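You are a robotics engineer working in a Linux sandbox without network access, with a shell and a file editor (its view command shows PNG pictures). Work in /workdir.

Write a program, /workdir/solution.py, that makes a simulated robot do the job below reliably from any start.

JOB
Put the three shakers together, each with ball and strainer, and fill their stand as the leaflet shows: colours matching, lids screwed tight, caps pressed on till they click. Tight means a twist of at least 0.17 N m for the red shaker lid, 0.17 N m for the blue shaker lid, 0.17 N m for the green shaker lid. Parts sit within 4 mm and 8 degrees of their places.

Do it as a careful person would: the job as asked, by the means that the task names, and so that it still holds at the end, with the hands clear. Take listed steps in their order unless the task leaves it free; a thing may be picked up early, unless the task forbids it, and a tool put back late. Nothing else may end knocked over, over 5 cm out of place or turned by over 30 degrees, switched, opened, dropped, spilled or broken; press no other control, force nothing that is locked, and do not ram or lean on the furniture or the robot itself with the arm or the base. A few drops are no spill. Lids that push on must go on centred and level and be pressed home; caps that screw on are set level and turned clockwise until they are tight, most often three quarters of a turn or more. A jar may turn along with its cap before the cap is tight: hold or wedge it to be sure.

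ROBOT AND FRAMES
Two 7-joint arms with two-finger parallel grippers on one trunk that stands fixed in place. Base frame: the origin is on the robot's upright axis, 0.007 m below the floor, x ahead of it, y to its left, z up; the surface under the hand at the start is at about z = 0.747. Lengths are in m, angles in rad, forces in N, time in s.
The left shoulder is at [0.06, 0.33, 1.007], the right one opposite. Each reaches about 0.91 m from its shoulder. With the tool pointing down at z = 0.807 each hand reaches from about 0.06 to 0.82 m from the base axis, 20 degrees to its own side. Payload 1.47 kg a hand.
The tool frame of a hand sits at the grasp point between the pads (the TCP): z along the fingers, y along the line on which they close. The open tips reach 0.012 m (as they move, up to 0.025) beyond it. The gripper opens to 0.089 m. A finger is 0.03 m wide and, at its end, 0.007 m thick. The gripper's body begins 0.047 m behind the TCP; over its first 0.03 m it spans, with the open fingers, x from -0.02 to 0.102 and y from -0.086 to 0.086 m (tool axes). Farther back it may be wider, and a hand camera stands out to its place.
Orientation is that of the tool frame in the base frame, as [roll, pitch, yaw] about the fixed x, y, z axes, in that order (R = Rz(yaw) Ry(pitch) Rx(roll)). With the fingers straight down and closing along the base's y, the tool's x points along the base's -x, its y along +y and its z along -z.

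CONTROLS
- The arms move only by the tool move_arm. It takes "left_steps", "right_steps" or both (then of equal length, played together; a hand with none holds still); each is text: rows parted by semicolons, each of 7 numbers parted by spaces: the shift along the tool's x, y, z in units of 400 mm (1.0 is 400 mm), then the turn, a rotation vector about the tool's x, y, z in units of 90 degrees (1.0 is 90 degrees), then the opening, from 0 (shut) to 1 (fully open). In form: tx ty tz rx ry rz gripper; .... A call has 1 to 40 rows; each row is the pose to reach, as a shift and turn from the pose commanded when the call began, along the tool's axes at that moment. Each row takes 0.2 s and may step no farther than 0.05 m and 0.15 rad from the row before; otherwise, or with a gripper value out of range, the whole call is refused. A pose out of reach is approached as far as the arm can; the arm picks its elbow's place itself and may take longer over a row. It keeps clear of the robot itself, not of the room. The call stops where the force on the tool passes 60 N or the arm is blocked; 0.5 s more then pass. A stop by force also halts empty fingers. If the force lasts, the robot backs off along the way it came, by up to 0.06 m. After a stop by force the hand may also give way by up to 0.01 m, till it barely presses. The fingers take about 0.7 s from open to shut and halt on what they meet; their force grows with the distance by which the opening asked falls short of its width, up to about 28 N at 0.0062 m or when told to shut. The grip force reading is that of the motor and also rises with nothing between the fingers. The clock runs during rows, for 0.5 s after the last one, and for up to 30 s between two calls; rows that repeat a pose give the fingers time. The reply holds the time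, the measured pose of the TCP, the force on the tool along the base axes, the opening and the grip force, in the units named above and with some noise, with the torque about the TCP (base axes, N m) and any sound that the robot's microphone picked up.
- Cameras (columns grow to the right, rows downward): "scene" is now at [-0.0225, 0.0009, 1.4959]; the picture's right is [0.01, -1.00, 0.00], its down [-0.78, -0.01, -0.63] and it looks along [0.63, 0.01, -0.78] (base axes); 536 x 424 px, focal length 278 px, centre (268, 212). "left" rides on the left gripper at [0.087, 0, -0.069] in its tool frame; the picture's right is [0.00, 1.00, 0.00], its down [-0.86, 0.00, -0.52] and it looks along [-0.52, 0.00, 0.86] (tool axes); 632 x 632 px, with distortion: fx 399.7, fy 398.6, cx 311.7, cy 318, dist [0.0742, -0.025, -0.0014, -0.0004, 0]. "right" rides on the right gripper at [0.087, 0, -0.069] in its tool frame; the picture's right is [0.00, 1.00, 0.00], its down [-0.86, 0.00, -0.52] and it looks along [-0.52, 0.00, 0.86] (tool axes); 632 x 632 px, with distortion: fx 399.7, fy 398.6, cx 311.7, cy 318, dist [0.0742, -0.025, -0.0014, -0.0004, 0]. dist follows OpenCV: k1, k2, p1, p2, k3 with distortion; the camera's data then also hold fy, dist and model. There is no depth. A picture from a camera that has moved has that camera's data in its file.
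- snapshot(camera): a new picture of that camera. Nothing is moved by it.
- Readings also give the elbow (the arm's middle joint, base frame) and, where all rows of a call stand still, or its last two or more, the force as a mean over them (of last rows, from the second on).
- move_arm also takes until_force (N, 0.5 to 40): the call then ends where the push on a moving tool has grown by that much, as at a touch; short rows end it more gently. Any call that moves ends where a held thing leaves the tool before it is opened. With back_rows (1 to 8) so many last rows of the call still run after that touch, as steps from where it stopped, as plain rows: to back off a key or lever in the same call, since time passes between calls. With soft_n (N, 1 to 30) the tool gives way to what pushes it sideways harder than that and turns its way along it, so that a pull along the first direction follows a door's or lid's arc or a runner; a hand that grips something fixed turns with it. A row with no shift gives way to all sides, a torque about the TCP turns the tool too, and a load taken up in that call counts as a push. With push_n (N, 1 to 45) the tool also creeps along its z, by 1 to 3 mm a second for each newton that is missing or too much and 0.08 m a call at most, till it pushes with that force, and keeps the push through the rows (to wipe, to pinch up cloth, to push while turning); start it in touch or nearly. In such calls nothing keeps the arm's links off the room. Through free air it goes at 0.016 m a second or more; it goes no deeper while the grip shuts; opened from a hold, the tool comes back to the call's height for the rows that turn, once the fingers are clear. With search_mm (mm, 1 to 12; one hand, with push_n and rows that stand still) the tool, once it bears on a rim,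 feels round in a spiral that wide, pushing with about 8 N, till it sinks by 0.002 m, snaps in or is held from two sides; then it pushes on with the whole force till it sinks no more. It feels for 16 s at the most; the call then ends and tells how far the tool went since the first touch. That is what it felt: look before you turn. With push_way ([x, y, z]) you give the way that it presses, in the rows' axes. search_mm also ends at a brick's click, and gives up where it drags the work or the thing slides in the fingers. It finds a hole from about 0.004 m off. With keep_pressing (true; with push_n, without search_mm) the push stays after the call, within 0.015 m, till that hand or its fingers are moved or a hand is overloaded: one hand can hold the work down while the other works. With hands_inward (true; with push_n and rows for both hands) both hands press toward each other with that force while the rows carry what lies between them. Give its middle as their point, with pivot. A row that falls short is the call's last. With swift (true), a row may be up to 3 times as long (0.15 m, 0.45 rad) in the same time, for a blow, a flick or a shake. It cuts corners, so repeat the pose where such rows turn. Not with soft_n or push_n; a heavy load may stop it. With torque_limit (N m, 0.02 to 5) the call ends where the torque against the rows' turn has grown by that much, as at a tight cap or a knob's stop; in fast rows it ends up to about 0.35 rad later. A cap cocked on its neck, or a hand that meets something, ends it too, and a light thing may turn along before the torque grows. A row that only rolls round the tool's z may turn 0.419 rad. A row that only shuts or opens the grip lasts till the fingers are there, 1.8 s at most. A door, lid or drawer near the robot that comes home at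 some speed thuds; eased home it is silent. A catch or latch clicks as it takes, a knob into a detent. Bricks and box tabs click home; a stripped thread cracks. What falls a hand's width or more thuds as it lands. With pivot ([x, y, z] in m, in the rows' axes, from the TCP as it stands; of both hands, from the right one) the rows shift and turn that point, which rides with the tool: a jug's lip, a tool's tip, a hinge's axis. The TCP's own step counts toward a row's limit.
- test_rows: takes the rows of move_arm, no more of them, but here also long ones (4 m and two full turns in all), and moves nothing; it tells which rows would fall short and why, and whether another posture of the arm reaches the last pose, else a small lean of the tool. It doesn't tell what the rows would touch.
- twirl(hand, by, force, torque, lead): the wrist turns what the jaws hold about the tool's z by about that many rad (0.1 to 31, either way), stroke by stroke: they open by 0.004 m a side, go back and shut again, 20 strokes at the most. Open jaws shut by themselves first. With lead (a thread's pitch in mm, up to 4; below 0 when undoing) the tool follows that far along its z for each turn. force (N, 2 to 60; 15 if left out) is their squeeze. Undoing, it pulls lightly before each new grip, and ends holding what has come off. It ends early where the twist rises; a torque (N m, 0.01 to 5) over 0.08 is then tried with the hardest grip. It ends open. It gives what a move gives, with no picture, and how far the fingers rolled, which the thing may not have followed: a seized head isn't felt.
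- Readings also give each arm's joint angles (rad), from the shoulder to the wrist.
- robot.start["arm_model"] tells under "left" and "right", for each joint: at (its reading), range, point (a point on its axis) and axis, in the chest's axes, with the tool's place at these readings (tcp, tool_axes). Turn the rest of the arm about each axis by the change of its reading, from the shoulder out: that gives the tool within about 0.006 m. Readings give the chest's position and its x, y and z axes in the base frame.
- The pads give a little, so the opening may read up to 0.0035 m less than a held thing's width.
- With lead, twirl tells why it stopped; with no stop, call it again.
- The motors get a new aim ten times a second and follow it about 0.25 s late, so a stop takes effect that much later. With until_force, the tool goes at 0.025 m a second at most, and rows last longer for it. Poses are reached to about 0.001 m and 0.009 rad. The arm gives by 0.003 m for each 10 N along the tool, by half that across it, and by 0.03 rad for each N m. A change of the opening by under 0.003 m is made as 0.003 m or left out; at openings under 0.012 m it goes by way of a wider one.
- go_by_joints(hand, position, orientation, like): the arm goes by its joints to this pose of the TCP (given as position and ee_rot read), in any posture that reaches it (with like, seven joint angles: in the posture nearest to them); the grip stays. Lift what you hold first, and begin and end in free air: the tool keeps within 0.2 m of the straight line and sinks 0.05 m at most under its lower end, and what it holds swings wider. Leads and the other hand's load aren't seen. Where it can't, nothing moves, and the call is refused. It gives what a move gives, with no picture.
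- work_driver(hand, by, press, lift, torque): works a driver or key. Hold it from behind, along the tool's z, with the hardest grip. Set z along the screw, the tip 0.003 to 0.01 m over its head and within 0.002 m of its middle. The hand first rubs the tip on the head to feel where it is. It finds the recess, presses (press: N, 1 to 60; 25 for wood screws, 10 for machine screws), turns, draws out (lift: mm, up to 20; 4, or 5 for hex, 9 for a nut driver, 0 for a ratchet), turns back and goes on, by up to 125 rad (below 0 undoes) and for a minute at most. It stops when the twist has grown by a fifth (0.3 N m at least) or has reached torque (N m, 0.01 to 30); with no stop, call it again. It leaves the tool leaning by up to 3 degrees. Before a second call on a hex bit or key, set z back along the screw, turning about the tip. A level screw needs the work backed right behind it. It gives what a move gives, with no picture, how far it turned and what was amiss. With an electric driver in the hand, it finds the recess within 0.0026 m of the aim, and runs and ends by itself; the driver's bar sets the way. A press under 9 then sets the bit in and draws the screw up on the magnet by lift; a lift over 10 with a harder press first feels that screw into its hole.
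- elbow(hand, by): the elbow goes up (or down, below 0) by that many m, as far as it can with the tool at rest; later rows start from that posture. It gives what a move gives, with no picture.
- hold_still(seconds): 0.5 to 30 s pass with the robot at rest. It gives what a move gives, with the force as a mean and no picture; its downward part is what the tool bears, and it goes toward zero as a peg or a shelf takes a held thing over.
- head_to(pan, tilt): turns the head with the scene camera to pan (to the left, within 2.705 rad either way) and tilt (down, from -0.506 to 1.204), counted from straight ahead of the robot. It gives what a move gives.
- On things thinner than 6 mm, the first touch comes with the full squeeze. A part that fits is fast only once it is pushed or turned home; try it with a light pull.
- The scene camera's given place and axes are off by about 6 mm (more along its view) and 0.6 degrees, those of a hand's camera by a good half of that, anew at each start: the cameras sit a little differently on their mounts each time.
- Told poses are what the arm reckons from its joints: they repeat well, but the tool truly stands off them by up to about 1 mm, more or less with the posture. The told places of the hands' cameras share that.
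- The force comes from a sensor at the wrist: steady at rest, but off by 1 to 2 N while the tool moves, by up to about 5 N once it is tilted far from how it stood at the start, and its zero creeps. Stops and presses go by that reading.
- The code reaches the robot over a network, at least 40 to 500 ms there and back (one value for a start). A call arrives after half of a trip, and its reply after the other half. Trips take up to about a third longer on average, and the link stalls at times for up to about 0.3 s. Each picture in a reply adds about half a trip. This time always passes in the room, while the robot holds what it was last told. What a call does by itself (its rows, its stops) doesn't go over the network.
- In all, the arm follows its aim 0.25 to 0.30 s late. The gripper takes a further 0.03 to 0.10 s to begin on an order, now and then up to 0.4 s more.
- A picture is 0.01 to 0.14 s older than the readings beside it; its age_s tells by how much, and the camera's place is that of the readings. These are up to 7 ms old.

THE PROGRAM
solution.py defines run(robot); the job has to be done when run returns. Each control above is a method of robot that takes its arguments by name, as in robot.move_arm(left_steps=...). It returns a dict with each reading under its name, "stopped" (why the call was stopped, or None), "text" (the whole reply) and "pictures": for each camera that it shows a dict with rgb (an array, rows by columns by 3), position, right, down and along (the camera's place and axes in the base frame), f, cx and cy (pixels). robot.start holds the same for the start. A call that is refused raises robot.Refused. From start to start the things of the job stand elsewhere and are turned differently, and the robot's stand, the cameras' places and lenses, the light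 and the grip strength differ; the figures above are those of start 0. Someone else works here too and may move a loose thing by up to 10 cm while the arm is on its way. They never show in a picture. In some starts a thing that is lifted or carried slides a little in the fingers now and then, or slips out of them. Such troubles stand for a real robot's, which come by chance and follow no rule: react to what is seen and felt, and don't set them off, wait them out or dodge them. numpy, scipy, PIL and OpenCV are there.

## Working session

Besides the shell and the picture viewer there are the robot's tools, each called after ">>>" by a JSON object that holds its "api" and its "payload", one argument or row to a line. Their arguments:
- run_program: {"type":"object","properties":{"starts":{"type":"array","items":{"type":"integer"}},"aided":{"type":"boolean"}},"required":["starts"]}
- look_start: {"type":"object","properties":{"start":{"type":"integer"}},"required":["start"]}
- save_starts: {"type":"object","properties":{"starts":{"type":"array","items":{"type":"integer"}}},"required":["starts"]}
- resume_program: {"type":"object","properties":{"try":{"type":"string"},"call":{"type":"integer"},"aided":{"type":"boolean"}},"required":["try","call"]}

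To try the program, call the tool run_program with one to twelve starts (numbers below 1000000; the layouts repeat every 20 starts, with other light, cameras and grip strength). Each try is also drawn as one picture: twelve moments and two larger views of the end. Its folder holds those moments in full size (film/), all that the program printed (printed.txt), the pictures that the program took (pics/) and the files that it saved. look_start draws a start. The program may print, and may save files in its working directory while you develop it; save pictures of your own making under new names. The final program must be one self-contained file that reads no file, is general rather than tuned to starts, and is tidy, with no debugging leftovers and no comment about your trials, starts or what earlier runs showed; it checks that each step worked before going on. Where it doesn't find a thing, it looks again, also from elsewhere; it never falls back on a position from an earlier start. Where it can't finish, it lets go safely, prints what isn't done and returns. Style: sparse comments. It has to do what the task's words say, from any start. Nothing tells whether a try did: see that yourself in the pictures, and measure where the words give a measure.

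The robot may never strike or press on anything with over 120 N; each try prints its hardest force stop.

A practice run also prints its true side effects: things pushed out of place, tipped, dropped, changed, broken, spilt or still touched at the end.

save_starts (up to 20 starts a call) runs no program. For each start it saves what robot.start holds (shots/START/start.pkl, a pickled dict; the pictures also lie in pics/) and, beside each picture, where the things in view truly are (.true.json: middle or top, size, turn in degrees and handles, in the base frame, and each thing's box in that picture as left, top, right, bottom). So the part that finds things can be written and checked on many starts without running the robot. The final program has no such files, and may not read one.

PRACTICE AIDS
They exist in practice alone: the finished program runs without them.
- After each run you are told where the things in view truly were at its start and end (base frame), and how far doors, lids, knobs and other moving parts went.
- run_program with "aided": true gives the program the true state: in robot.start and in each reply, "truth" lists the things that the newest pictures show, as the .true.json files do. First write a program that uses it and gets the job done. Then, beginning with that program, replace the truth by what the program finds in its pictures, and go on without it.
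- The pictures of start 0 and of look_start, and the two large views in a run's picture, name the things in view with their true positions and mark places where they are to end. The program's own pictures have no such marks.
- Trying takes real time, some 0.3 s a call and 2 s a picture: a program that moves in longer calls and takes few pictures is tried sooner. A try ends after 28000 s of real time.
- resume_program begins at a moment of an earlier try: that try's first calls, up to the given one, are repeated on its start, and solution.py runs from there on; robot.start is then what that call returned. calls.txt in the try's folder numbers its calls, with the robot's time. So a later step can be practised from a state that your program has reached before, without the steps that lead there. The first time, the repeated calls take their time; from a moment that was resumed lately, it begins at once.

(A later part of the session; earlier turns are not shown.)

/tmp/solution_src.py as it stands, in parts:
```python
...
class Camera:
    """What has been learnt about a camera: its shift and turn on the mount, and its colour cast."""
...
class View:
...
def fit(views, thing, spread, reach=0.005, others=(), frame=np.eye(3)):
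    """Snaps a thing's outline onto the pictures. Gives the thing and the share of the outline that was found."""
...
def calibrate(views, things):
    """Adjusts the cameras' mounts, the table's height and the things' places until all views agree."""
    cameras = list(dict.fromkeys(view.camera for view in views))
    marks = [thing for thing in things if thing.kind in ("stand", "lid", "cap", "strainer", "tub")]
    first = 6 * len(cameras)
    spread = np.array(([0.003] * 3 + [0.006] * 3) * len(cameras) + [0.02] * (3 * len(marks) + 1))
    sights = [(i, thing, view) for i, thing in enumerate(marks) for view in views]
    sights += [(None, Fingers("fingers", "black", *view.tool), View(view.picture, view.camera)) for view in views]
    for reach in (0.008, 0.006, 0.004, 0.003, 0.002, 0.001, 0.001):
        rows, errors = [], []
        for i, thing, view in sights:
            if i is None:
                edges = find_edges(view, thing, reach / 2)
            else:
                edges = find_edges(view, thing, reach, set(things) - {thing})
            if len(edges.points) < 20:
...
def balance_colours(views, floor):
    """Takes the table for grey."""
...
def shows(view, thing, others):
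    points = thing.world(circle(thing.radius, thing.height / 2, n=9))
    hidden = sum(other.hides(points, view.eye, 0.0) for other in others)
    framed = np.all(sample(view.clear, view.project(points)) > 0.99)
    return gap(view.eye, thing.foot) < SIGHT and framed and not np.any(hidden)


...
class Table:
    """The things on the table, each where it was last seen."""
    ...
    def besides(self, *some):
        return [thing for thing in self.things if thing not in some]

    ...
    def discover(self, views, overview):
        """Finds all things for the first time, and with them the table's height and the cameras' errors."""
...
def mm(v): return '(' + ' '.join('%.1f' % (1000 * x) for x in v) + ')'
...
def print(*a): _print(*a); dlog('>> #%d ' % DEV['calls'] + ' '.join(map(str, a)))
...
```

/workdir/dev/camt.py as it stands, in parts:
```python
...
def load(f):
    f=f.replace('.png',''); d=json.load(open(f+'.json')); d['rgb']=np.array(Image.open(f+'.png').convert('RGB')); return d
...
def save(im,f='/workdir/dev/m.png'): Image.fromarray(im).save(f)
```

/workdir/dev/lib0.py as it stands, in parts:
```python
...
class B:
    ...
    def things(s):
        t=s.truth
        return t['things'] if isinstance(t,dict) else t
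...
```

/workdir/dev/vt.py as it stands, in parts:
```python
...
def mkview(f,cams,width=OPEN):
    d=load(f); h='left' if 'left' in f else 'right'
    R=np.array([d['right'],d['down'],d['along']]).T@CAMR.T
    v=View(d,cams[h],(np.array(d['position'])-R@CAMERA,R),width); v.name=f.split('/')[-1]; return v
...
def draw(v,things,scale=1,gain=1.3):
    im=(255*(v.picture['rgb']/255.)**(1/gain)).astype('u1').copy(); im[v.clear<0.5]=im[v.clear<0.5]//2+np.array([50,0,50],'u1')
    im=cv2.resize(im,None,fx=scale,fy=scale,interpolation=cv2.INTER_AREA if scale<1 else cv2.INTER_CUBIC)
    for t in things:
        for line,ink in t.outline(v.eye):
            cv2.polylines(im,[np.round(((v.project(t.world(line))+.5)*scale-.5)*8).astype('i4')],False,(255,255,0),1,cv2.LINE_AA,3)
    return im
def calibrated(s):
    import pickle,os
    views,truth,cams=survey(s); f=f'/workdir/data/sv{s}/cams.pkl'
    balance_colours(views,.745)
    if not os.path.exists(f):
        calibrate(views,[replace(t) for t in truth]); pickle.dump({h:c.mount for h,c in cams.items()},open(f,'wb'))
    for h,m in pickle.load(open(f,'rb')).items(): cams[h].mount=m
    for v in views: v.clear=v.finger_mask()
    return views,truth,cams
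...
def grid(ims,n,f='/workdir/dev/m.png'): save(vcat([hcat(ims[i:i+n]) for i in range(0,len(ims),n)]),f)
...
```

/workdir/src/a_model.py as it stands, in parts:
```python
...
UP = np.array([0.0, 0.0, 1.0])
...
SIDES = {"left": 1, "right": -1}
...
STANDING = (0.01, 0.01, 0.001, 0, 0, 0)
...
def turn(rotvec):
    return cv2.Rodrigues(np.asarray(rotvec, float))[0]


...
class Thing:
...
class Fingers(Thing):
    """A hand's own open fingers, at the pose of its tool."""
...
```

>>> {"api": "run_program", "payload": {
  "starts": [149,150,151,152,153,154,155]
}}

```text
start 149: the program ran to its end; ended at 1431 s after 644 calls; force stops 0; side effects: none; picture: runs/053_start149/film.png
truly, at the start (base frame, m): shaker stand middle [0.673, -0.048, 0.761], turned -74.0 degrees; red shaker cup middle [0.622, 0.34, 0.822], turned -148.0 degrees; whisk ball middle [0.702, 0.358, 0.762], turned 170.0 degrees; strainer middle [0.476, 0.153, 0.755], turned 27.0 degrees; blue shaker cup middle [0.642, 0.213, 0.822], turned 170.0 degrees; whisk ball middle [0.469, 0.317, 0.762], turned 132.0 degrees; strainer middle [0.824, 0.105, 0.755], turned -97.0 degrees; green shaker cup middle [0.803, 0.198, 0.822], turned -37.0 degrees; whisk ball middle [0.828, 0.315, 0.762], turned 168.0 degrees; strainer middle [0.48, -0.112, 0.755], turned -143.0 degrees; whey tub middle [0.529, 0.057, 0.787], turned -16.0 degrees; red shaker lid middle [0.683, -0.289, 0.766], turned 31.0 degrees; red spout cap middle [0.545, -0.265, 0.754], turned -5.0 degrees; blue shaker lid middle [0.536, -0.339, 0.766], turned 17.0 degrees; blue spout cap middle [0.66, -0.366, 0.754], turned -6.0 degrees; green shaker lid middle [0.468, -0.209, 0.766], turned -41.0 degrees
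truly, at the end (base frame, m): shaker stand middle [0.673, -0.048, 0.761], turned -74.0 degrees; red shaker cup middle [0.636, 0.081, 0.83], turned 165.0 degrees; blue shaker cup middle [0.661, -0.005, 0.83], turned 129.0 degrees; green shaker cup middle [0.687, -0.091, 0.83], turned -72.0 degrees; whey tub middle [0.712, -0.178, 0.795], turned -32.0 degrees; red shaker lid middle [0.636, 0.081, 0.916], turned -172.0 degrees; red spout cap middle [0.636, 0.081, 0.932], turned 25.0 degrees; blue shaker lid middle [0.661, -0.005, 0.916], turned 178.0 degrees; blue spout cap middle [0.661, -0.005, 0.932], turned 27.0 degrees; green shaker lid middle [0.687, -0.091, 0.916], turned -150.0 degrees; green spout cap middle [0.687, -0.091, 0.932], turned 102.0 degrees; address label middle [0.547, 0.623, 0.82], turned -88.0 degrees; label feeder middle [0.573, 0.624, 0.782], turned -88.0 degrees
red shaker's cap: the red cap is not where it was
All three shakers and the tub are in the stand.

start 150: the program ran to its end; ended at 1257 s after 582 calls; force stops 0; side effects: none; picture: runs/053_start150/film.png
truly, at the start (base frame, m): shaker stand middle [0.724, 0.069, 0.751], turned -86.0 degrees; red shaker cup middle [0.6, 0.273, 0.813], turned -174.0 degrees; whisk ball middle [0.606, 0.394, 0.752], turned 3.0 degrees; strainer middle [0.463, -0.024, 0.746], turned 12.0 degrees; blue shaker cup middle [0.498, 0.397, 0.813], turned -135.0 degrees; whisk ball middle [0.477, 0.253, 0.752], turned 34.0 degrees; strainer middle [0.577, 0.2, 0.746], turned -74.0 degrees; green shaker cup middle [0.688, 0.337, 0.813], turned 47.0 degrees; whisk ball middle [0.542, 0.032, 0.752], turned -125.0 degrees; strainer middle [0.596, -0.04, 0.746], turned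 -25.0 degrees; whey tub middle [0.472, -0.298, 0.777], turned 48.0 degrees; red shaker lid middle [0.566, -0.198, 0.756], turned 85.0 degrees; red spout cap middle [0.599, 0.119, 0.744], turned -10.0 degrees; blue shaker lid middle [0.629, -0.312, 0.756], turned -85.0 degrees; blue spout cap middle [0.725, -0.314, 0.744], turned 124.0 degrees; green shaker lid middle [0.708, -0.195, 0.756], turned 14.0 degrees
truly, at the end (base frame, m): shaker stand middle [0.724, 0.069, 0.751], turned -86.0 degrees; red shaker cup middle [0.715, 0.203, 0.821], turned 170.0 degrees; blue shaker cup middle [0.722, 0.114, 0.821], turned 163.0 degrees; green shaker cup middle [0.728, 0.025, 0.821], turned -35.0 degrees; whey tub middle [0.735, -0.066, 0.785], turned 76.0 degrees; red shaker lid middle [0.715, 0.203, 0.906], turned -90.0 degrees; red spout cap middle [0.715, 0.203, 0.922], turned 24.0 degrees; blue shaker lid middle [0.722, 0.114, 0.906], turned 104.0 degrees; blue spout cap middle [0.722, 0.114, 0.922], turned -136.0 degrees; green shaker lid middle [0.728, 0.025, 0.906], turned 164.0 degrees; green spout cap middle [0.728, 0.025, 0.922], turned 124.0 degrees; cable sheave middle [0.501, -0.649, 0.744], turned -92.0 degrees
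All three shakers and the tub are in the stand.

start 151: the program ran to its end; ended at 1146 s after 485 calls; force stops 0; side effects: none; picture: runs/053_start151/film.png
truly, at the start (base frame, m): shaker stand middle [0.683, 0.132, 0.749], turned -82.0 degrees; red shaker cup middle [0.646, 0.412, 0.81], turned -174.0 degrees; whisk ball middle [0.505, 0.501, 0.75], turned 44.0 degrees; strainer middle [0.417, 0.207, 0.743], turned -50.0 degrees; blue shaker cup middle [0.438, 0.335, 0.81], turned 96.0 degrees; whisk ball middle [0.407, 0.413, 0.75], turned 128.0 degrees; strainer middle [0.51, -0.007, 0.743], turned -30.0 degrees; green shaker cup middle [0.59, 0.488, 0.81], turned 138.0 degrees; whisk ball middle [0.518, 0.16, 0.75], turned 56.0 degrees; strainer middle [0.49, 0.256, 0.743], turned 107.0 degrees; whey tub middle [0.512, 0.072, 0.775], turned 17.0 degrees; red shaker lid middle [0.73, -0.243, 0.754], turned -112.0 degrees; red spout cap middle [0.58, 0.154, 0.742], turned -44.0 degrees; blue shaker lid middle [0.515, -0.206, 0.754], turned 49.0 degrees; blue spout cap middle [0.569, -0.095, 0.742], turned -74.0 degrees; green shaker lid middle [0.66, -0.136, 0.754], turned 169.0 degrees
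truly, at the end (base frame, m): shaker stand middle [0.683, 0.132, 0.749], turned -82.0 degrees; red shaker cup middle [0.665, 0.265, 0.818], turned 169.0 degrees; strainer middle [0.48, -0.041, 0.885], turned -37.0 degrees; blue shaker cup middle [0.48, -0.04, 0.81], turned 66.0 degrees; strainer middle [0.69, 0.086, 0.893], turned -83.0 degrees; green shaker cup middle [0.69, 0.086, 0.818], turned 100.0 degrees; strainer middle [0.665, 0.264, 0.893], turned 99.0 degrees; whey tub middle [0.512, 0.072, 0.775], turned 17.0 degrees; red shaker lid middle [0.665, 0.265, 0.904], turned 140.0 degrees; red spout cap middle [0.58, 0.154, 0.742], turned -44.0 degrees; blue shaker lid middle [0.561, 0.243, 0.754], turned 81.0 degrees; blue spout cap middle [0.569, -0.095, 0.742], turned -74.0 degrees; green shaker lid middle [0.66, -0.136, 0.754], turned 169.0 degrees; green spout cap middle [0.439, 0.09, 0.742], turned -43.0 degrees; address label middle [0.47, 0.729, 0.808], turned -84.0 degrees
the strainer is not to be seen; looking again
blue shaker's lid: the blue lid is not where it was
the green lid is not to be seen; looking again
the blue cup is not to be seen; looking again
the blue cup is not to be seen; looking again
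Stopped because not every part could be found. Not done: blue shaker's lid, blue lid tight, blue shaker in the stand, green shaker's lid, green lid tight, red shaker's cap, red cap clicked, blue shaker's cap, blue cap clicked, green shaker's cap, green cap clicked, tub in the stand.

start 152: the program ran to its end; ended at 1650 s after 640 calls; force stops 0; side effects: none; picture: runs/053_start152/film.png
truly, at the start (base frame, m): shaker stand middle [0.782, 0.051, 0.759], turned -97.0 degrees; red shaker cup middle [0.925, 0.301, 0.82], turned 7.0 degrees; strainer middle [0.634, 0.216, 0.753], turned -78.0 degrees; blue shaker cup middle [0.557, 0.25, 0.82], turned 105.0 degrees; whisk ball middle [0.587, 0.421, 0.76], turned 8.0 degrees; strainer middle [0.616, 0.07, 0.753], turned -100.0 degrees; green shaker cup middle [0.725, 0.322, 0.82], turned -29.0 degrees; whisk ball middle [0.523, 0.076, 0.76], turned 52.0 degrees; strainer middle [0.535, -0.172, 0.753], turned 46.0 degrees; whey tub middle [0.621, -0.369, 0.785], turned -6.0 degrees; red shaker lid middle [0.701, -0.281, 0.764], turned -77.0 degrees; red spout cap middle [0.526, -0.027, 0.752], turned -5.0 degrees; blue shaker lid middle [0.624, -0.154, 0.764], turned 67.0 degrees; blue spout cap middle [0.6, -0.251, 0.752], turned 84.0 degrees; green shaker lid middle [0.72, -0.184, 0.764], turned 53.0 degrees; green spout cap middle [0.588, -0.025, 0.752], turned -144.0 degrees
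truly, at the end (base frame, m): shaker stand middle [0.782, 0.051, 0.759], turned -97.0 degrees; red shaker cup middle [0.798, 0.185, 0.828], turned 19.0 degrees; blue shaker cup middle [0.788, 0.096, 0.828], turned 149.0 degrees; green shaker cup middle [0.778, 0.007, 0.828], turned -72.0 degrees; whey tub middle [0.767, -0.083, 0.793], turned 28.0 degrees; red shaker lid middle [0.798, 0.185, 0.914], turned 106.0 degrees; red spout cap middle [0.798, 0.185, 0.93], turned 11.0 degrees; blue shaker lid middle [0.788, 0.096, 0.914], turned -2.0 degrees; blue spout cap middle [0.788, 0.096, 0.93], turned 127.0 degrees; green shaker lid middle [0.778, 0.007, 0.914], turned -164.0 degrees; green spout cap middle [0.778, 0.007, 0.93], turned -134.0 degrees; cable sheave middle [0.531, -0.657, 0.752], turned -94.0 degrees
green cup in the stand: the green cup slipped out of the fingers
All three shakers and the tub are in the stand.

start 153: the program ran to its end; ended at 1491 s after 662 calls; force stops 0; side effects: none; picture: runs/053_start153/film.png
truly, at the start (base frame, m): shaker stand middle [0.684, 0.158, 0.761], turned -89.0 degrees; red shaker cup middle [0.801, 0.467, 0.822], turned 84.0 degrees; whisk ball middle [0.443, 0.193, 0.762], turned -122.0 degrees; strainer middle [0.526, 0.319, 0.755], turned -152.0 degrees; blue shaker cup middle [0.878, 0.29, 0.822], turned 78.0 degrees; whisk ball middle [0.575, 0.236, 0.762], turned -85.0 degrees; strainer middle [0.613, 0.474, 0.755], turned 150.0 degrees; green shaker cup middle [0.444, 0.546, 0.822], turned -112.0 degrees; whisk ball middle [0.524, 0.529, 0.762], turned -132.0 degrees; strainer middle [0.572, -0.069, 0.755], turned -114.0 degrees; whey tub middle [0.492, -0.02, 0.787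], turned 9.0 degrees; red shaker lid middle [0.53, -0.191, 0.766], turned 109.0 degrees; red spout cap middle [0.472, 0.11, 0.754], turned -97.0 degrees; blue shaker lid middle [0.564, 0.117, 0.766], turned -115.0 degrees; blue spout cap middle [0.451, -0.167, 0.754], turned -158.0 degrees; green shaker lid middle [0.689, -0.184, 0.766], turned 11.0 degrees
truly, at the end (base frame, m): shaker stand middle [0.684, 0.158, 0.761], turned -89.0 degrees; red shaker cup middle [0.682, 0.292, 0.83], turned 65.0 degrees; blue shaker cup middle [0.683, 0.203, 0.83], turned 69.0 degrees; green shaker cup middle [0.685, 0.112, 0.83], turned 155.0 degrees; whey tub middle [0.685, 0.023, 0.795], turned 67.0 degrees; red shaker lid middle [0.682, 0.292, 0.916], turned -89.0 degrees; red spout cap middle [0.682, 0.292, 0.932], turned -72.0 degrees; blue shaker lid middle [0.683, 0.203, 0.916], turned 25.0 degrees; blue spout cap middle [0.683, 0.203, 0.932], turned -116.0 degrees; green shaker lid middle [0.685, 0.112, 0.916], turned 176.0 degrees; green spout cap middle [0.685, 0.112, 0.932], turned -123.0 degrees; cable sheave middle [0.502, -0.568, 0.754], turned -89.0 degrees
green shaker's ball: the ball is not where it was
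All three shakers and the tub are in the stand.

start 154: the program ran to its end; ended at 1456 s after 631 calls; force stops 0; side effects: none; picture: runs/053_start154/film.png
truly, at the start (base frame, m): shaker stand middle [0.69, 0.036, 0.75], turned -85.0 degrees; red shaker cup middle [0.441, 0.4, 0.812], turned -63.0 degrees; whisk ball middle [0.679, 0.266, 0.751], turned -72.0 degrees; strainer middle [0.583, 0.07, 0.745], turned -166.0 degrees; blue shaker cup middle [0.74, 0.379, 0.812], turned 161.0 degrees; whisk ball middle [0.426, 0.225, 0.751], turned 151.0 degrees; strainer middle [0.49, 0.049, 0.745], turned 123.0 degrees; green shaker cup middle [0.543, 0.35, 0.812], turned -128.0 degrees; whisk ball middle [0.478, 0.151, 0.751], turned -104.0 degrees; strainer middle [0.57, -0.162, 0.745], turned 58.0 degrees; whey tub middle [0.569, -0.023, 0.776], turned 5.0 degrees; red shaker lid middle [0.525, -0.259, 0.755], turned -4.0 degrees; red spout cap middle [0.452, -0.1, 0.743], turned 44.0 degrees; blue shaker lid middle [0.673, -0.35, 0.755], turned 8.0 degrees; blue spout cap middle [0.607, -0.3, 0.743], turned 92.0 degrees; green shaker lid middle [0.663, -0.212, 0.755], turned 116.0 degrees
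truly, at the end (base frame, m): shaker stand middle [0.69, 0.036, 0.75], turned -85.0 degrees; red shaker cup middle [0.68, 0.17, 0.82], turned -119.0 degrees; blue shaker cup middle [0.687, 0.081, 0.82], turned 127.0 degrees; green shaker cup middle [0.695, -0.008, 0.82], turned 129.0 degrees; whey tub middle [0.702, -0.098, 0.784], turned 5.0 degrees; red shaker lid middle [0.68, 0.17, 0.905], turned -161.0 degrees; red spout cap middle [0.68, 0.17, 0.921], turned 88.0 degrees; blue shaker lid middle [0.687, 0.081, 0.905], turned -154.0 degrees; blue spout cap middle [0.687, 0.081, 0.921], turned 122.0 degrees; green shaker lid middle [0.695, -0.008, 0.905], turned -95.0 degrees; green spout cap middle [0.695, -0.008, 0.921], turned 118.0 degrees; address label middle [0.52, 0.645, 0.809], turned -87.0 degrees; label feeder middle [0.546, 0.646, 0.772], turned -87.0 degrees
blue shaker's strainer: the strainer is not where it was
All three shakers and the tub are in the stand.

start 155: the program ran to its end; ended at 1704 s after 682 calls; force stops 0; side effects: none; picture: runs/053_start155/film.png
truly, at the start (base frame, m): shaker stand middle [0.742, 0.277, 0.765], turned 6.0 degrees; red shaker cup middle [0.412, 0.405, 0.826], turned -78.0 degrees; whisk ball middle [0.678, 0.479, 0.766], turned 97.0 degrees; strainer middle [0.473, -0.135, 0.759], turned 99.0 degrees; blue shaker cup middle [0.54, 0.435, 0.826], turned 27.0 degrees; whisk ball middle [0.699, 0.182, 0.766], turned -135.0 degrees; strainer middle [0.458, -0.031, 0.759], turned -12.0 degrees; green shaker cup middle [0.487, 0.311, 0.826], turned 84.0 degrees; whisk ball middle [0.439, 0.046, 0.766], turned 158.0 degrees; strainer middle [0.528, -0.244, 0.759], turned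 175.0 degrees; whey tub middle [0.621, 0.144, 0.791], turned 158.0 degrees; red shaker lid middle [0.576, -0.1, 0.77], turned -74.0 degrees; red spout cap middle [0.473, 0.209, 0.758], turned -41.0 degrees; blue shaker lid middle [0.691, 0.028, 0.77], turned -69.0 degrees; blue spout cap middle [0.517, 0.063, 0.758], turned 26.0 degrees; green shaker lid middle [0.683, -0.131, 0.77], turned 119.0 degrees
truly, at the end (base frame, m): shaker stand middle [0.587, 0.241, 0.765], turned 6.0 degrees; red shaker cup middle [0.454, 0.227, 0.834], turned -118.0 degrees; blue shaker cup middle [0.544, 0.236, 0.834], turned -9.0 degrees; green shaker cup middle [0.633, 0.245, 0.834], turned 64.0 degrees; whey tub middle [0.722, 0.255, 0.799], turned -78.0 degrees; red shaker lid middle [0.454, 0.227, 0.92], turned 136.0 degrees; red spout cap middle [0.454, 0.227, 0.936], turned 172.0 degrees; blue shaker lid middle [0.544, 0.236, 0.92], turned 124.0 degrees; blue spout cap middle [0.544, 0.236, 0.936], turned 137.0 degrees; green shaker lid middle [0.633, 0.245, 0.92], turned -20.0 degrees; green spout cap middle [0.633, 0.245, 0.936], turned -15.0 degrees; address label middle [0.45, 0.707, 0.824], turned -83.0 degrees; label feeder middle [0.476, 0.71, 0.786], turned -83.0 degrees; cable sheave middle [0.555, -0.635, 0.758], turned -83.0 degrees
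stand within reach: the ball was hemmed in
blue shaker's ball: the ball is not where it was
All three shakers and the tub are in the stand.
```

```bash
cd /workdir; python3 - <<'E'
import glob,os
from PIL import Image, ImageDraw
r='runs/053_start151'
snaps=[int(l.split()[0]) for l in open(r+'/calls.txt') if 'snapshot' in l]
pics=sorted(glob.glob(r+'/pics/*.png'))[3:]
print([(c,os.path.basename(p)[:-4]) for c,p in zip(snaps,pics)])
im=Image.new('RGB',(6*260,4*260))
for i,f in enumerate(pics[-60:-36]):
    p=Image.open(f).resize((260,260)); ImageDraw.Draw(p).text((5,5),os.path.basename(f),fill='yellow'); im.paste(p,(i%6*260,i//6*260))
im.save('dev/a.png')
E
```

```text
[(6, '008_left'), (8, '011_left'), (10, '013_left'), (12, '016_left'), (14, '018_left'), (16, '021_left'), (18, '024_left'), (21, '028_left'), (24, '032_left'), (29, '039_right'), (31, '041_right'), (33, '044_right'), (35, '046_right'), (37, '049_right'), (39, '051_right'), (41, '054_right'), (44, '058_right'), (47, '062_right'), (49, '065_scene'), (51, '068_left'), (53, '070_left'), (55, '073_left'), (57, '075_left'), (59, '078_left'), (61, '080_left'), (63, '083_left'), (66, '086_left'), (69, '090_left'), (74, '096_right'), (76, '099_right'), (78, '101_right'), (80, '103_right'), (82, '106_right'), (84, '108_right'), (86, '110_right'), (89, '114_right'), (92, '117_right'), (96, '122_scene'), (99, '126_left'), (101, '128_left'), (103, '130_left'), (106, '133_left'), (112, '140_left'), (114, '142_left'), (116, '144_left'), (118, '146_left'), (122, '151_left'), (128, '158_left'), (130, '160_left'), (132, '162_left'), (134, '164_left'), (137, '168_left'), (143, '174_left'), (145, '176_left'), (147, '179_left'), (151, '183_left'), (157, '190_left'), (159, '192_left'), (161, '194_left'), (165, '198_left'), (171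, '205_left'), (173, '207_left'), (175, '209_left'), (179, '214_left'), (185, '220_left'), (187, '222_left'), (189, '224_left'), (191, '226_left'), (194, '230_left'), (200, '236_left'), (202, '238_left'), (204, '240_left'), (206, '242_left'), (209, '246_left'), (215, '252_left'), (217, '254_left'), (219, '256_left'), (221, '258_left'), (224, '262_left'), (230, '268_left'), (232, '270_left'), (234, '272_left'), (236, '274_left'), (240, '279_left'), (246, '285_left'), (251, '291_left'), (253, '293_left'), (255, '295_left'), (259, '299_left'), (265, '305_left'), (270, '311_right'), (272, '313_right'), (274, '315_right'), (278, '319_right'), (284, '326_right'), (290, '332_right'), (294, '336_right'), (296, '338_right'), (299, '342_left'), (305, '349_left'), (314, '358_left'), (316, '360_left'), (318, '363_left'), (322, '367_left'), (328, '373_left'), (330, '375_left'), (332, '377_left'), (334, '379_left'), (337, '382_left'), (343, '389_left'), (345, '391_left'), (349, '395_left'), (351, '397_left'), (353, '399_left'), (355, '401_left'), (357, '403_left'), (359, '405_left'), (361, '408_left'), (364, '411_left'), (367, '414_left'), (372, '419_right'), (374, '421_right'), (376, '423_right'), (378, '425_right'), (380, '428_right'), (382, '430_right'), (384, '432_right'), (387, '435_right'), (390, '438_right'), (395, '444_left'), (397, '446_left'), (399, '448_left'), (401, '450_left'), (403, '452_left'), (405, '454_left'), (407, '456_left'), (410, '459_left'), (413, '462_left'), (418, '468_right'), (420, '470_right'), (422, '472_right'), (424, '474_right'), (426, '476_right'), (428, '478_right'), (430, '480_right'), (433, '483_right'), (436, '486_right'), (441, '492_left'), (443, '494_left'), (445, '496_left'), (447, '498_left'), (449, '500_left'), (451, '502_left'), (453, '505_left'),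 (456, '508_left'), (459, '511_left'), (464, '516_right'), (466, '518_right'), (468, '520_right'), (470, '522_right'), (472, '524_right'), (474, '526_right'), (476, '528_right'), (479, '532_right'), (482, '535_right')]
```

View /workdir/dev/a.png

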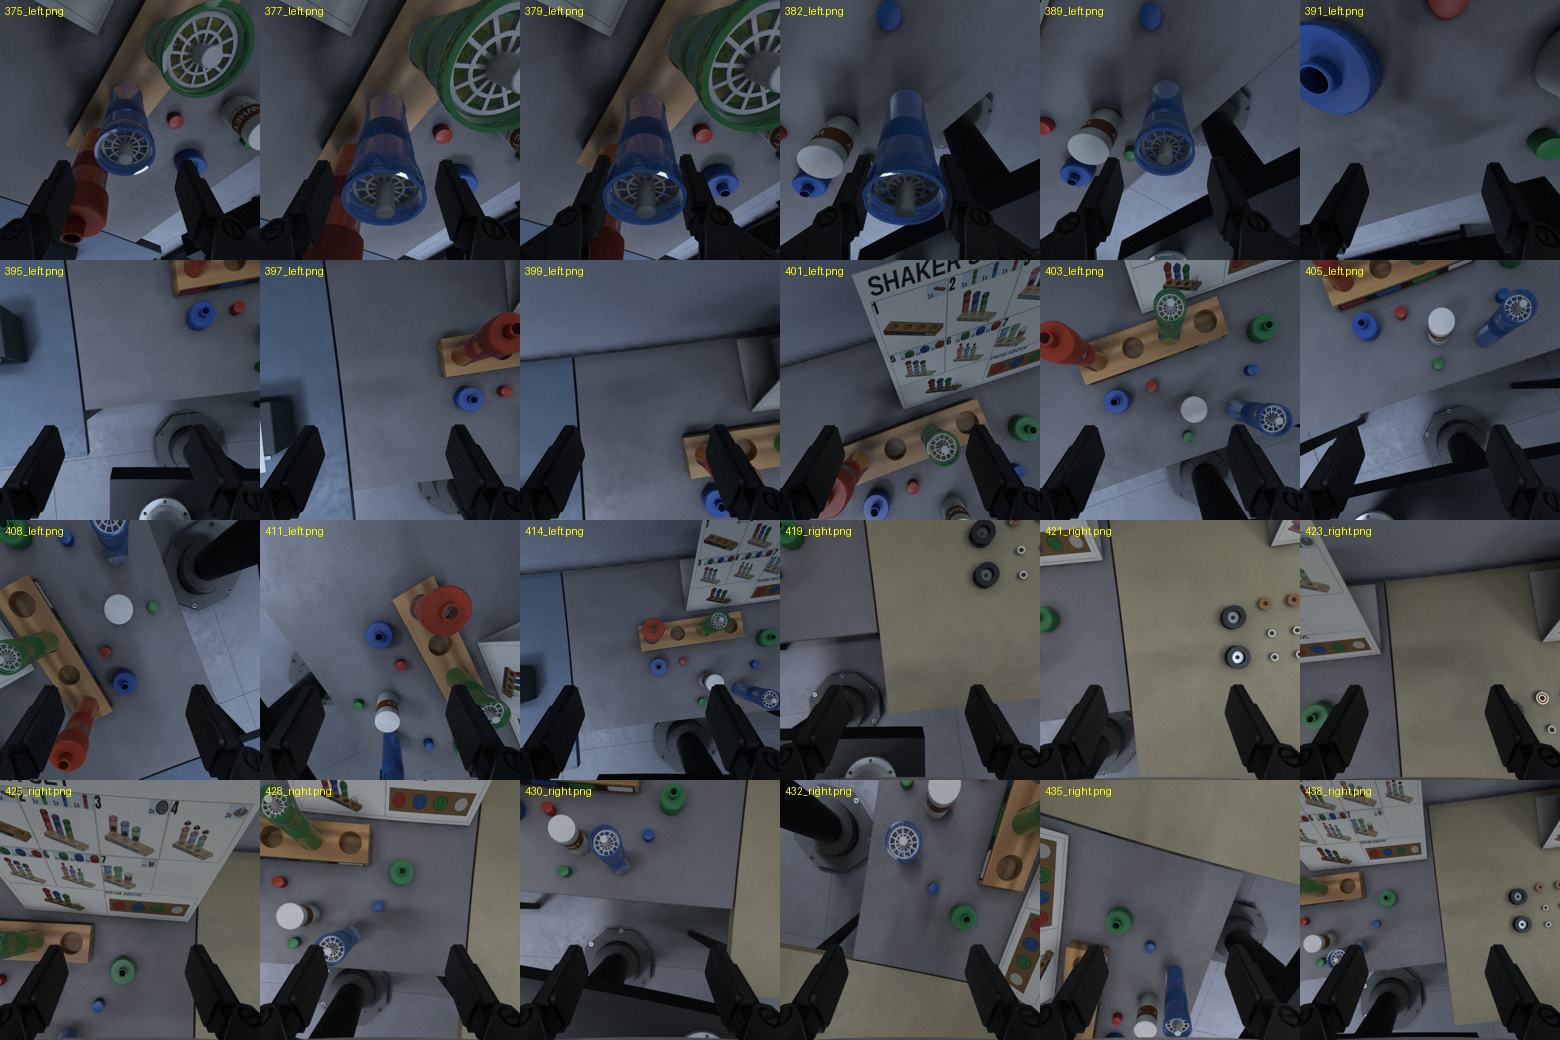

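```bash
cd /workdir/dev; cat > t65.py <<'E'
from vt import *
import pickle
np.set_printoptions(precision=4,suppress=True)
run='053_start151'
fs=sorted(glob.glob(f'/workdir/runs/{run}/pics/*.png'))[3:]
cams={h:Camera() for h in SIDES}
T=Table()
V=[mkview(f,cams) for f in fs[:18]]
for stage in (0,1):
    try: T.discover(V,View(load(fs[18]),Camera()))
    except Trouble as e: print(e)
    print(T.floor,{h:(c.mount,c.gains) for h,c in cams.items()})
    for t in T.things: print('  ',t,t.middle)
    if T.complete: break
    V+=[mkview(f,cams) for f in fs[19:37]]
for t in T.things[1:]:
    if t.kind=='ball': continue
    print(t,[(v.name[:5],mm((s.foot-t.foot)[:2]),round(float(q),2)) for v in V if shows(v,t,T.besides(t)) for s,q in [fit([v],t,STANDING,.006,T.besides(t))]][:12])
pickle.dump((T,{h:vars(c) for h,c in cams.items()}),open('/tmp/t151.pkl','wb')) if 0 else None
E
OMP_NUM_THREADS=1 python3 t65.py
```

```text
the strainer is not to be seen
0.745 {'left': (array([0., 0., 0., 0., 0., 0.]), array([1.1095, 1.0185, 0.8943], dtype=float32)), 'right': (array([0., 0., 0., 0., 0., 0.]), array([1.0437, 1.0211, 0.941 ], dtype=float32))}
   leaflet [ 0.964  -0.0562  0.8099]
   stand [0.679 0.127 0.761]
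   red cup [0.6399 0.4137 0.8225]
   blue cup [0.4341 0.3364 0.8225]
   green cup [0.5865 0.4886 0.8225]
   red lid [ 0.7175 -0.242   0.766 ]
   blue lid [ 0.516  -0.2054  0.766 ]
   green lid [ 0.6607 -0.1245  0.766 ]
   red cap [0.5766 0.1575 0.754 ]
   blue cap [ 0.5673 -0.0844  0.754 ]
   green cap [0.44   0.0946 0.754 ]
   tub [0.5128 0.0788 0.787 ]
   strainer [0.4179 0.2075 0.7555]
   strainer [0.4884 0.2555 0.7555]
0.7344212781042581 {'left': (array([ 0.0022, -0.0012, -0.004 ,  0.0039,  0.0029,  0.0056]), array([1.1081, 1.018 , 0.8951], dtype=float32)), 'right': (array([ 0.0021, -0.0025, -0.0092, -0.0005, -0.0035,  0.0025]), array([1.0439, 1.0211, 0.941 ], dtype=float32))}
   leaflet [ 0.971  -0.049   0.7993]
   stand [0.683  0.1313 0.7504]
   red cup [0.6451 0.4122 0.812 ]
   blue cup [0.4378 0.3352 0.8119]
   green cup [0.5898 0.4877 0.8118]
   red lid [ 0.7294 -0.2427  0.7469]
   blue lid [ 0.5149 -0.2068  0.748 ]
   green lid [ 0.6589 -0.137   0.7554]
   red cap [0.5792 0.1537 0.7439]
   blue cap [ 0.5687 -0.0969  0.7415]
   green cap [0.4383 0.0897 0.7411]
   tub [0.512  0.072  0.7759]
   strainer [0.4166 0.2063 0.746 ]
   strainer [0.4895 0.2555 0.7459]
   strainer [ 0.5096 -0.0091  0.7425]
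   ball [0.5173 0.1586 0.7516]
   ball [0.4052 0.4129 0.7516]
   ball [0.5033 0.5012 0.7516]
stand []
red cup [('011_l', '(-0.0 0.5)', 0.85), ('013_l', '(-0.0 0.5)', 0.85), ('032_l', '(0.1 -0.5)', 0.83), ('068_l', '(0.5 -0.2)', 0.81), ('070_l', '(-0.0 0.1)', 0.88), ('083_l', '(0.9 -0.2)', 0.86), ('086_l', '(-0.1 -0.3)', 0.91), ('090_l', '(-0.3 -0.2)', 0.78)]
blue cup [('008_l', '(-0.4 0.1)', 0.9), ('021_l', '(-0.0 -0.4)', 0.97), ('028_l', '(0.8 -0.2)', 0.94), ('032_l', '(0.8 -0.3)', 0.95), ('068_l', '(-0.2 0.3)', 0.8), ('078_l', '(0.6 -0.5)', 0.98), ('080_l', '(-0.0 0.0)', 0.92), ('086_l', '(0.7 -0.2)', 1.0), ('090_l', '(0.2 -0.1)', 0.88)]
green cup [('008_l', '(0.0 -0.0)', 0.87), ('011_l', '(-0.2 0.2)', 0.85), ('013_l', '(-0.0 -0.0)', 0.89), ('032_l', '(0.3 -0.7)', 0.84), ('068_l', '(-0.2 0.1)', 0.88), ('070_l', '(0.0 0.3)', 0.81), ('083_l', '(0.9 0.2)', 0.96), ('086_l', '(-0.1 -0.5)', 0.78), ('090_l', '(-0.0 -0.6)', 0.9)]
red lid [('041_r', '(0.4 0.1)', 0.95), ('046_r', '(0.5 -0.1)', 0.87), ('049_r', '(0.2 -0.7)', 0.93), ('058_r', '(0.0 2.3)', 0.95), ('062_r', '(-0.0 0.5)', 0.88), ('103_r', '(0.3 0.0)', 0.91), ('106_r', '(0.5 -0.5)', 0.94), ('114_r', '(-0.0 2.5)', 0.98), ('117_r', '(0.1 0.2)', 0.78)]
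blue lid [('039_r', '(-0.2 -0.3)', 0.95), ('041_r', '(-0.2 0.3)', 0.93), ('049_r', '(-0.2 -0.1)', 0.87), ('051_r', '(-0.3 -0.1)', 0.95), ('054_r', '(1.1 -2.4)', 0.93), ('058_r', '(-0.7 2.4)', 0.95), ('062_r', '(-0.7 0.8)', 0.82), ('106_r', '(-0.1 0.0)', 0.89), ('108_r', '(0.1 -0.1)', 0.85), ('110_r', '(1.0 -1.9)', 0.76), ('114_r', '(-0.6 2.4)', 0.97), ('117_r', '(-0.3 0.5)', 0.95)]
green lid [('016_l', '(0.3 -0.1)', 0.97), ('018_l', '(1.7 -0.6)', 0.98), ('046_r', '(3.4 1.3)', 0.88), ('049_r', '(-1.4 0.9)', 0.72), ('051_r', '(-5.4 0.7)', 0.74), ('054_r', '(-1.1 -0.2)', 0.84), ('058_r', '(-0.8 0.1)', 0.82), ('062_r', '(-0.9 -1.0)', 0.82), ('103_r', '(3.9 0.1)', 0.87), ('106_r', '(0.1 -0.3)', 0.81), ('108_r', '(-3.8 -0.6)', 0.75), ('110_r', '(-0.3 -1.3)', 0.69)]
red cap [('008_l', '(-0.2 -0.6)', 0.98), ('011_l', '(-0.2 -0.7)', 0.95), ('016_l', '(0.5 0.2)', 0.87), ('018_l', '(0.3 0.3)', 1.0), ('021_l', '(-0.2 0.2)', 1.0), ('024_l', '(0.1 -0.6)', 0.95), ('028_l', '(0.1 0.4)', 0.92), ('032_l', '(0.2 -0.9)', 1.0), ('049_r', '(-0.6 -7.0)', 0.9), ('051_r', '(-1.1 -1.2)', 0.27), ('075_l', '(-0.3 0.4)', 1.0), ('078_l', '(-0.3 -0.1)', 0.95)]
blue cap [('018_l', '(-0.0 0.4)', 0.95), ('021_l', '(1.0 0.5)', 1.0), ('024_l', '(0.4 0.5)', 1.0), ('046_r', '(3.3 1.4)', 0.97), ('049_r', '(-0.6 0.9)', 1.0), ('051_r', '(-4.3 0.6)', 0.92), ('054_r', '(-0.4 -0.3)', 1.0), ('058_r', '(-0.5 0.2)', 0.95), ('062_r', '(-0.8 -0.0)', 0.97), ('078_l', '(-0.9 -0.3)', 0.97), ('080_l', '(0.6 -0.4)', 1.0), ('103_r', '(3.6 0.1)', 0.95)]
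green cap [('018_l', '(0.3 0.7)', 0.77), ('021_l', '(0.8 0.5)', 1.0), ('024_l', '(-0.1 0.2)', 0.88), ('028_l', '(-0.6 -0.7)', 0.93), ('049_r', '(2.2 -3.3)', 0.8), ('051_r', '(-1.2 -3.7)', 0.82), ('080_l', '(0.1 0.3)', 0.88), ('083_l', '(-0.0 -0.1)', 0.8), ('086_l', '(-0.9 -0.7)', 0.83)]
tub [('018_l', '(-0.0 0.3)', 0.82), ('021_l', '(-0.0 0.4)', 0.99), ('024_l', '(0.5 -0.3)', 1.0), ('028_l', '(-0.2 -0.1)', 1.0), ('049_r', '(0.7 -3.7)', 0.82), ('051_r', '(2.1 3.1)', 0.42), ('080_l', '(-0.2 0.1)', 1.0), ('083_l', '(0.5 -0.2)', 0.97), ('086_l', '(-0.1 0.3)', 1.0)]
strainer [('008_l', '(-0.3 -0.9)', 1.0), ('018_l', '(0.1 0.5)', 0.97), ('021_l', '(0.1 0.7)', 1.0), ('024_l', '(-0.0 0.2)', 1.0), ('028_l', '(-0.4 -0.0)', 0.94), ('032_l', '(0.1 -0.5)', 1.0), ('078_l', '(-0.5 0.1)', 0.93), ('080_l', '(-0.2 0.4)', 1.0), ('083_l', '(-0.1 0.0)', 0.99), ('090_l', '(-0.7 -0.5)', 1.0)]
strainer [('018_l', '(0.3 0.6)', 0.99), ('021_l', '(0.2 0.7)', 1.0), ('024_l', '(0.1 0.2)', 1.0), ('028_l', '(-0.4 0.0)', 0.99), ('032_l', '(0.2 -0.4)', 1.0), ('078_l', '(-0.4 0.3)', 0.97), ('080_l', '(0.0 0.6)', 1.0), ('083_l', '(0.2 0.3)', 1.0), ('086_l', '(-0.5 -0.3)', 0.92), ('090_l', '(-0.6 -0.5)', 1.0)]
strainer [('018_l', '(-0.4 0.6)', 1.0), ('021_l', '(1.4 0.7)', 1.0), ('024_l', '(0.4 0.6)', 1.0), ('049_r', '(0.1 0.8)', 1.0), ('051_r', '(-1.9 0.3)', 0.96), ('054_r', '(0.8 -1.0)', 1.0), ('058_r', '(-0.0 2.1)', 0.94), ('078_l', '(-1.7 -0.6)', 0.97), ('080_l', '(0.7 -0.3)', 0.99), ('108_r', '(-0.8 -0.2)', 0.91)]
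```

```bash
cd /workdir/dev; cat > t66.py <<'E'
from vt import *
import vt, inspect
np.set_printoptions(precision=4,suppress=True)
run='053_start151'
fs=sorted(glob.glob(f'/workdir/runs/{run}/pics/*.png'))[3:]
F=.733
def truth():
    L=[Thing('stand','wood',np.array([.683,.132,F]),turn(UP*np.radians(-82)))]
    for k,c,x,y in (('cup','red',.646,.412),('cup','blue',.438,.335),('cup','green',.59,.488),('strainer','white',.417,.207),('strainer','white',.51,-.007),('strainer','white',.49,.256),('tub','white',.512,.072),('lid','red',.73,-.243),('lid','blue',.515,-.206),('lid','green',.66,-.136),('cap','red',.58,.154),('cap','blue',.569,-.095),('cap','green',.439,.09)): L.append(Thing(k,c,np.array([x,y,F])))
    return L
src=inspect.getsource(calibrate)
nof=src.replace("def calibrate","def cal_nof").replace('    sights += [(None','    _ = [(None'); exec(nof,vars(vt))
ims=[]
for fn in (vt.cal_nof,calibrate):
    cams={h:Camera() for h in SIDES}
    V=[mkview(f,cams) for f in fs[:18]]; balance_colours(V,F); L=truth()
    for i in range(3):
        r=fn(V,L); print(fn.__name__,round(r,2),L[0].foot,{h:c.mount for h,c in cams.items()})
    for v in (V[10],V[14]):
        w=View(v.picture,v.camera); w.name=v.name
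        ims.append(draw(w,[Fingers('fingers','black',*v.tool)],1.25,2.2)[460:])
grid(ims,2,'/workdir/dev/a.png')
E
OMP_NUM_THREADS=1 python3 t66.py
```

```text
cal_nof 0.3 [0.6832 0.1313 0.7329] {'left': array([ 0.0039, -0.002 , -0.0024,  0.0023, -0.0007,  0.0051]), 'right': array([ 0.0015, -0.0017, -0.017 ,  0.0029, -0.0019,  0.0021])}
cal_nof 0.3 [0.6832 0.1313 0.7329] {'left': array([ 0.0039, -0.0019, -0.0024,  0.0024, -0.0008,  0.0051]), 'right': array([ 0.0014, -0.0016, -0.0169,  0.0031, -0.0018,  0.0021])}
cal_nof 0.3 [0.6832 0.1313 0.7329] {'left': array([ 0.0039, -0.002 , -0.0024,  0.0024, -0.0008,  0.0051]), 'right': array([ 0.0014, -0.0016, -0.0169,  0.0031, -0.0018,  0.0021])}
calibrate 0.47 [0.6832 0.1311 0.7335] {'left': array([ 0.0024, -0.0013, -0.0036,  0.0038,  0.0026,  0.0065]), 'right': array([ 0.0023, -0.0023, -0.0093,  0.0016, -0.006 ,  0.0029])}
calibrate 0.35 [0.683  0.1314 0.7347] {'left': array([ 0.0022, -0.0012, -0.004 ,  0.0035,  0.0026,  0.0053]), 'right': array([ 0.0016, -0.0011, -0.0185,  0.0039, -0.0022,  0.0022])}
calibrate 0.36 [0.683  0.1314 0.7346] {'left': array([ 0.0022, -0.0012, -0.004 ,  0.0035,  0.0026,  0.0053]), 'right': array([ 0.    , -0.0006, -0.0187,  0.0046,  0.0008,  0.0029])}
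```

View /workdir/dev/a.png

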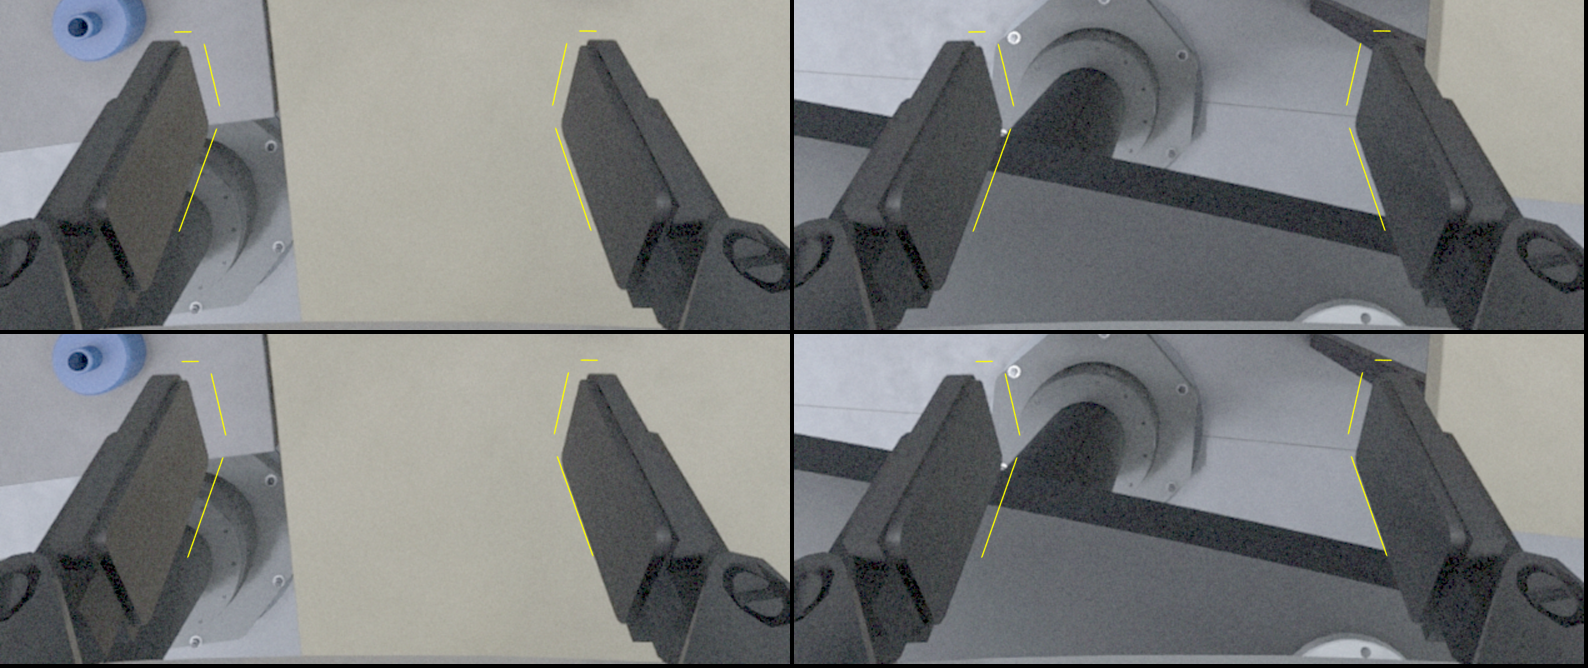

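```bash
cd /workdir/dev; cat ../runs/053_start151/pics/041_right.json; echo; cat ../runs/053_start151/pics/008_left.json; echo; cp -r ../src src_bak4; grep -n "mount\|slopes(" ../src/*.py | cut -c1-170; cat t61.py; ls ../shots | wc -l; ls ../shots | tr '\n' ' '
```

```text
{"position": [0.5804, -0.4404, 1.1425], "right": [0.0007, -1.0, -0.0006], "down": [-1.0, -0.0007, 0.0019], "along": [-0.0019, 0.0006, -1.0], "f": 399.7, "cx": 311.7, "cy": 318.0, "fy": 398.6, "dist": [0.0742, -0.025, -0.0014, -0.0004, 0], "model": "radial", "age_s": 0.019}
{"position": [0.378, 0.4202, 1.1511], "right": [0.0032, -1.0, 0.0002], "down": [-1.0, -0.0032, 0.0034], "along": [-0.0034, -0.0002, -1.0], "f": 399.7, "cx": 311.7, "cy": 318.0, "fy": 398.6, "dist": [0.0742, -0.025, -0.0014, -0.0004, 0], "model": "radial", "age_s": 0.034}
../src/b_vision.py:2:    """What has been learnt about a camera: its shift and turn on the mount, and its colour cast."""
../src/b_vision.py:5:        self.mount = np.zeros(6)
../src/b_vision.py:19:        return self.told_eye + self.told_axes @ self.camera.mount[:3]
../src/b_vision.py:22:        pic, mount = self.picture, self.camera.mount + nudge
../src/b_vision.py:23:        q = ((points - self.told_eye) @ self.told_axes - mount[:3]) @ turn(mount[3:])
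../src/b_vision.py:47:        margin = 7 if self.camera.mount.any() or self.tool is None else 31
../src/b_vision.py:241:def slopes(function):
../src/b_vision.py:272:        step = robust_step(slopes(errors), errors(np.zeros(6)), drift, np.array(spread, float))
../src/b_vision.py:280:    """Adjusts the cameras' mounts, the table's height and the things' places until all views agree."""
../src/b_vision.py:297:            block[:, k:k + 6] = slopes(lambda step: edges.errors(thing, step))
../src/b_vision.py:299:                by_thing = slopes(lambda step: edges.errors(thing.moved(step)))
../src/b_vision.py:304:        drift = np.concatenate([camera.mount for camera in cameras] + [np.zeros(len(spread) - first)])
../src/b_vision.py:307:            camera.mount = camera.mount + step[6 * k:6 * k + 6]
"""full discovery on all saved first surveys, compared with the cache"""
from t56 import *
for run in RUNS[::-1][int(sys.argv[1])::2]:
    D=pickle.load(open(f'/workdir/data/disc/{run}.pkl','rb')); V,S=first_survey(run); T=Table(); old=[Thing(**t) for t in D['things']]
    try: T.discover(V,S)
    except Trouble as e: print(run,e,flush=True); continue
    d=[(str(t),t.foot.round(3)) for t in T.things if min(gap(t.foot,u.foot) for u in old if str(u)==str(t))>.004]
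    if d: print(run,d,flush=True)
print('end')
20
0 1 10 11 12 13 14 15 16 17 18 19 2 3 4 5 6 7 8 9 
```

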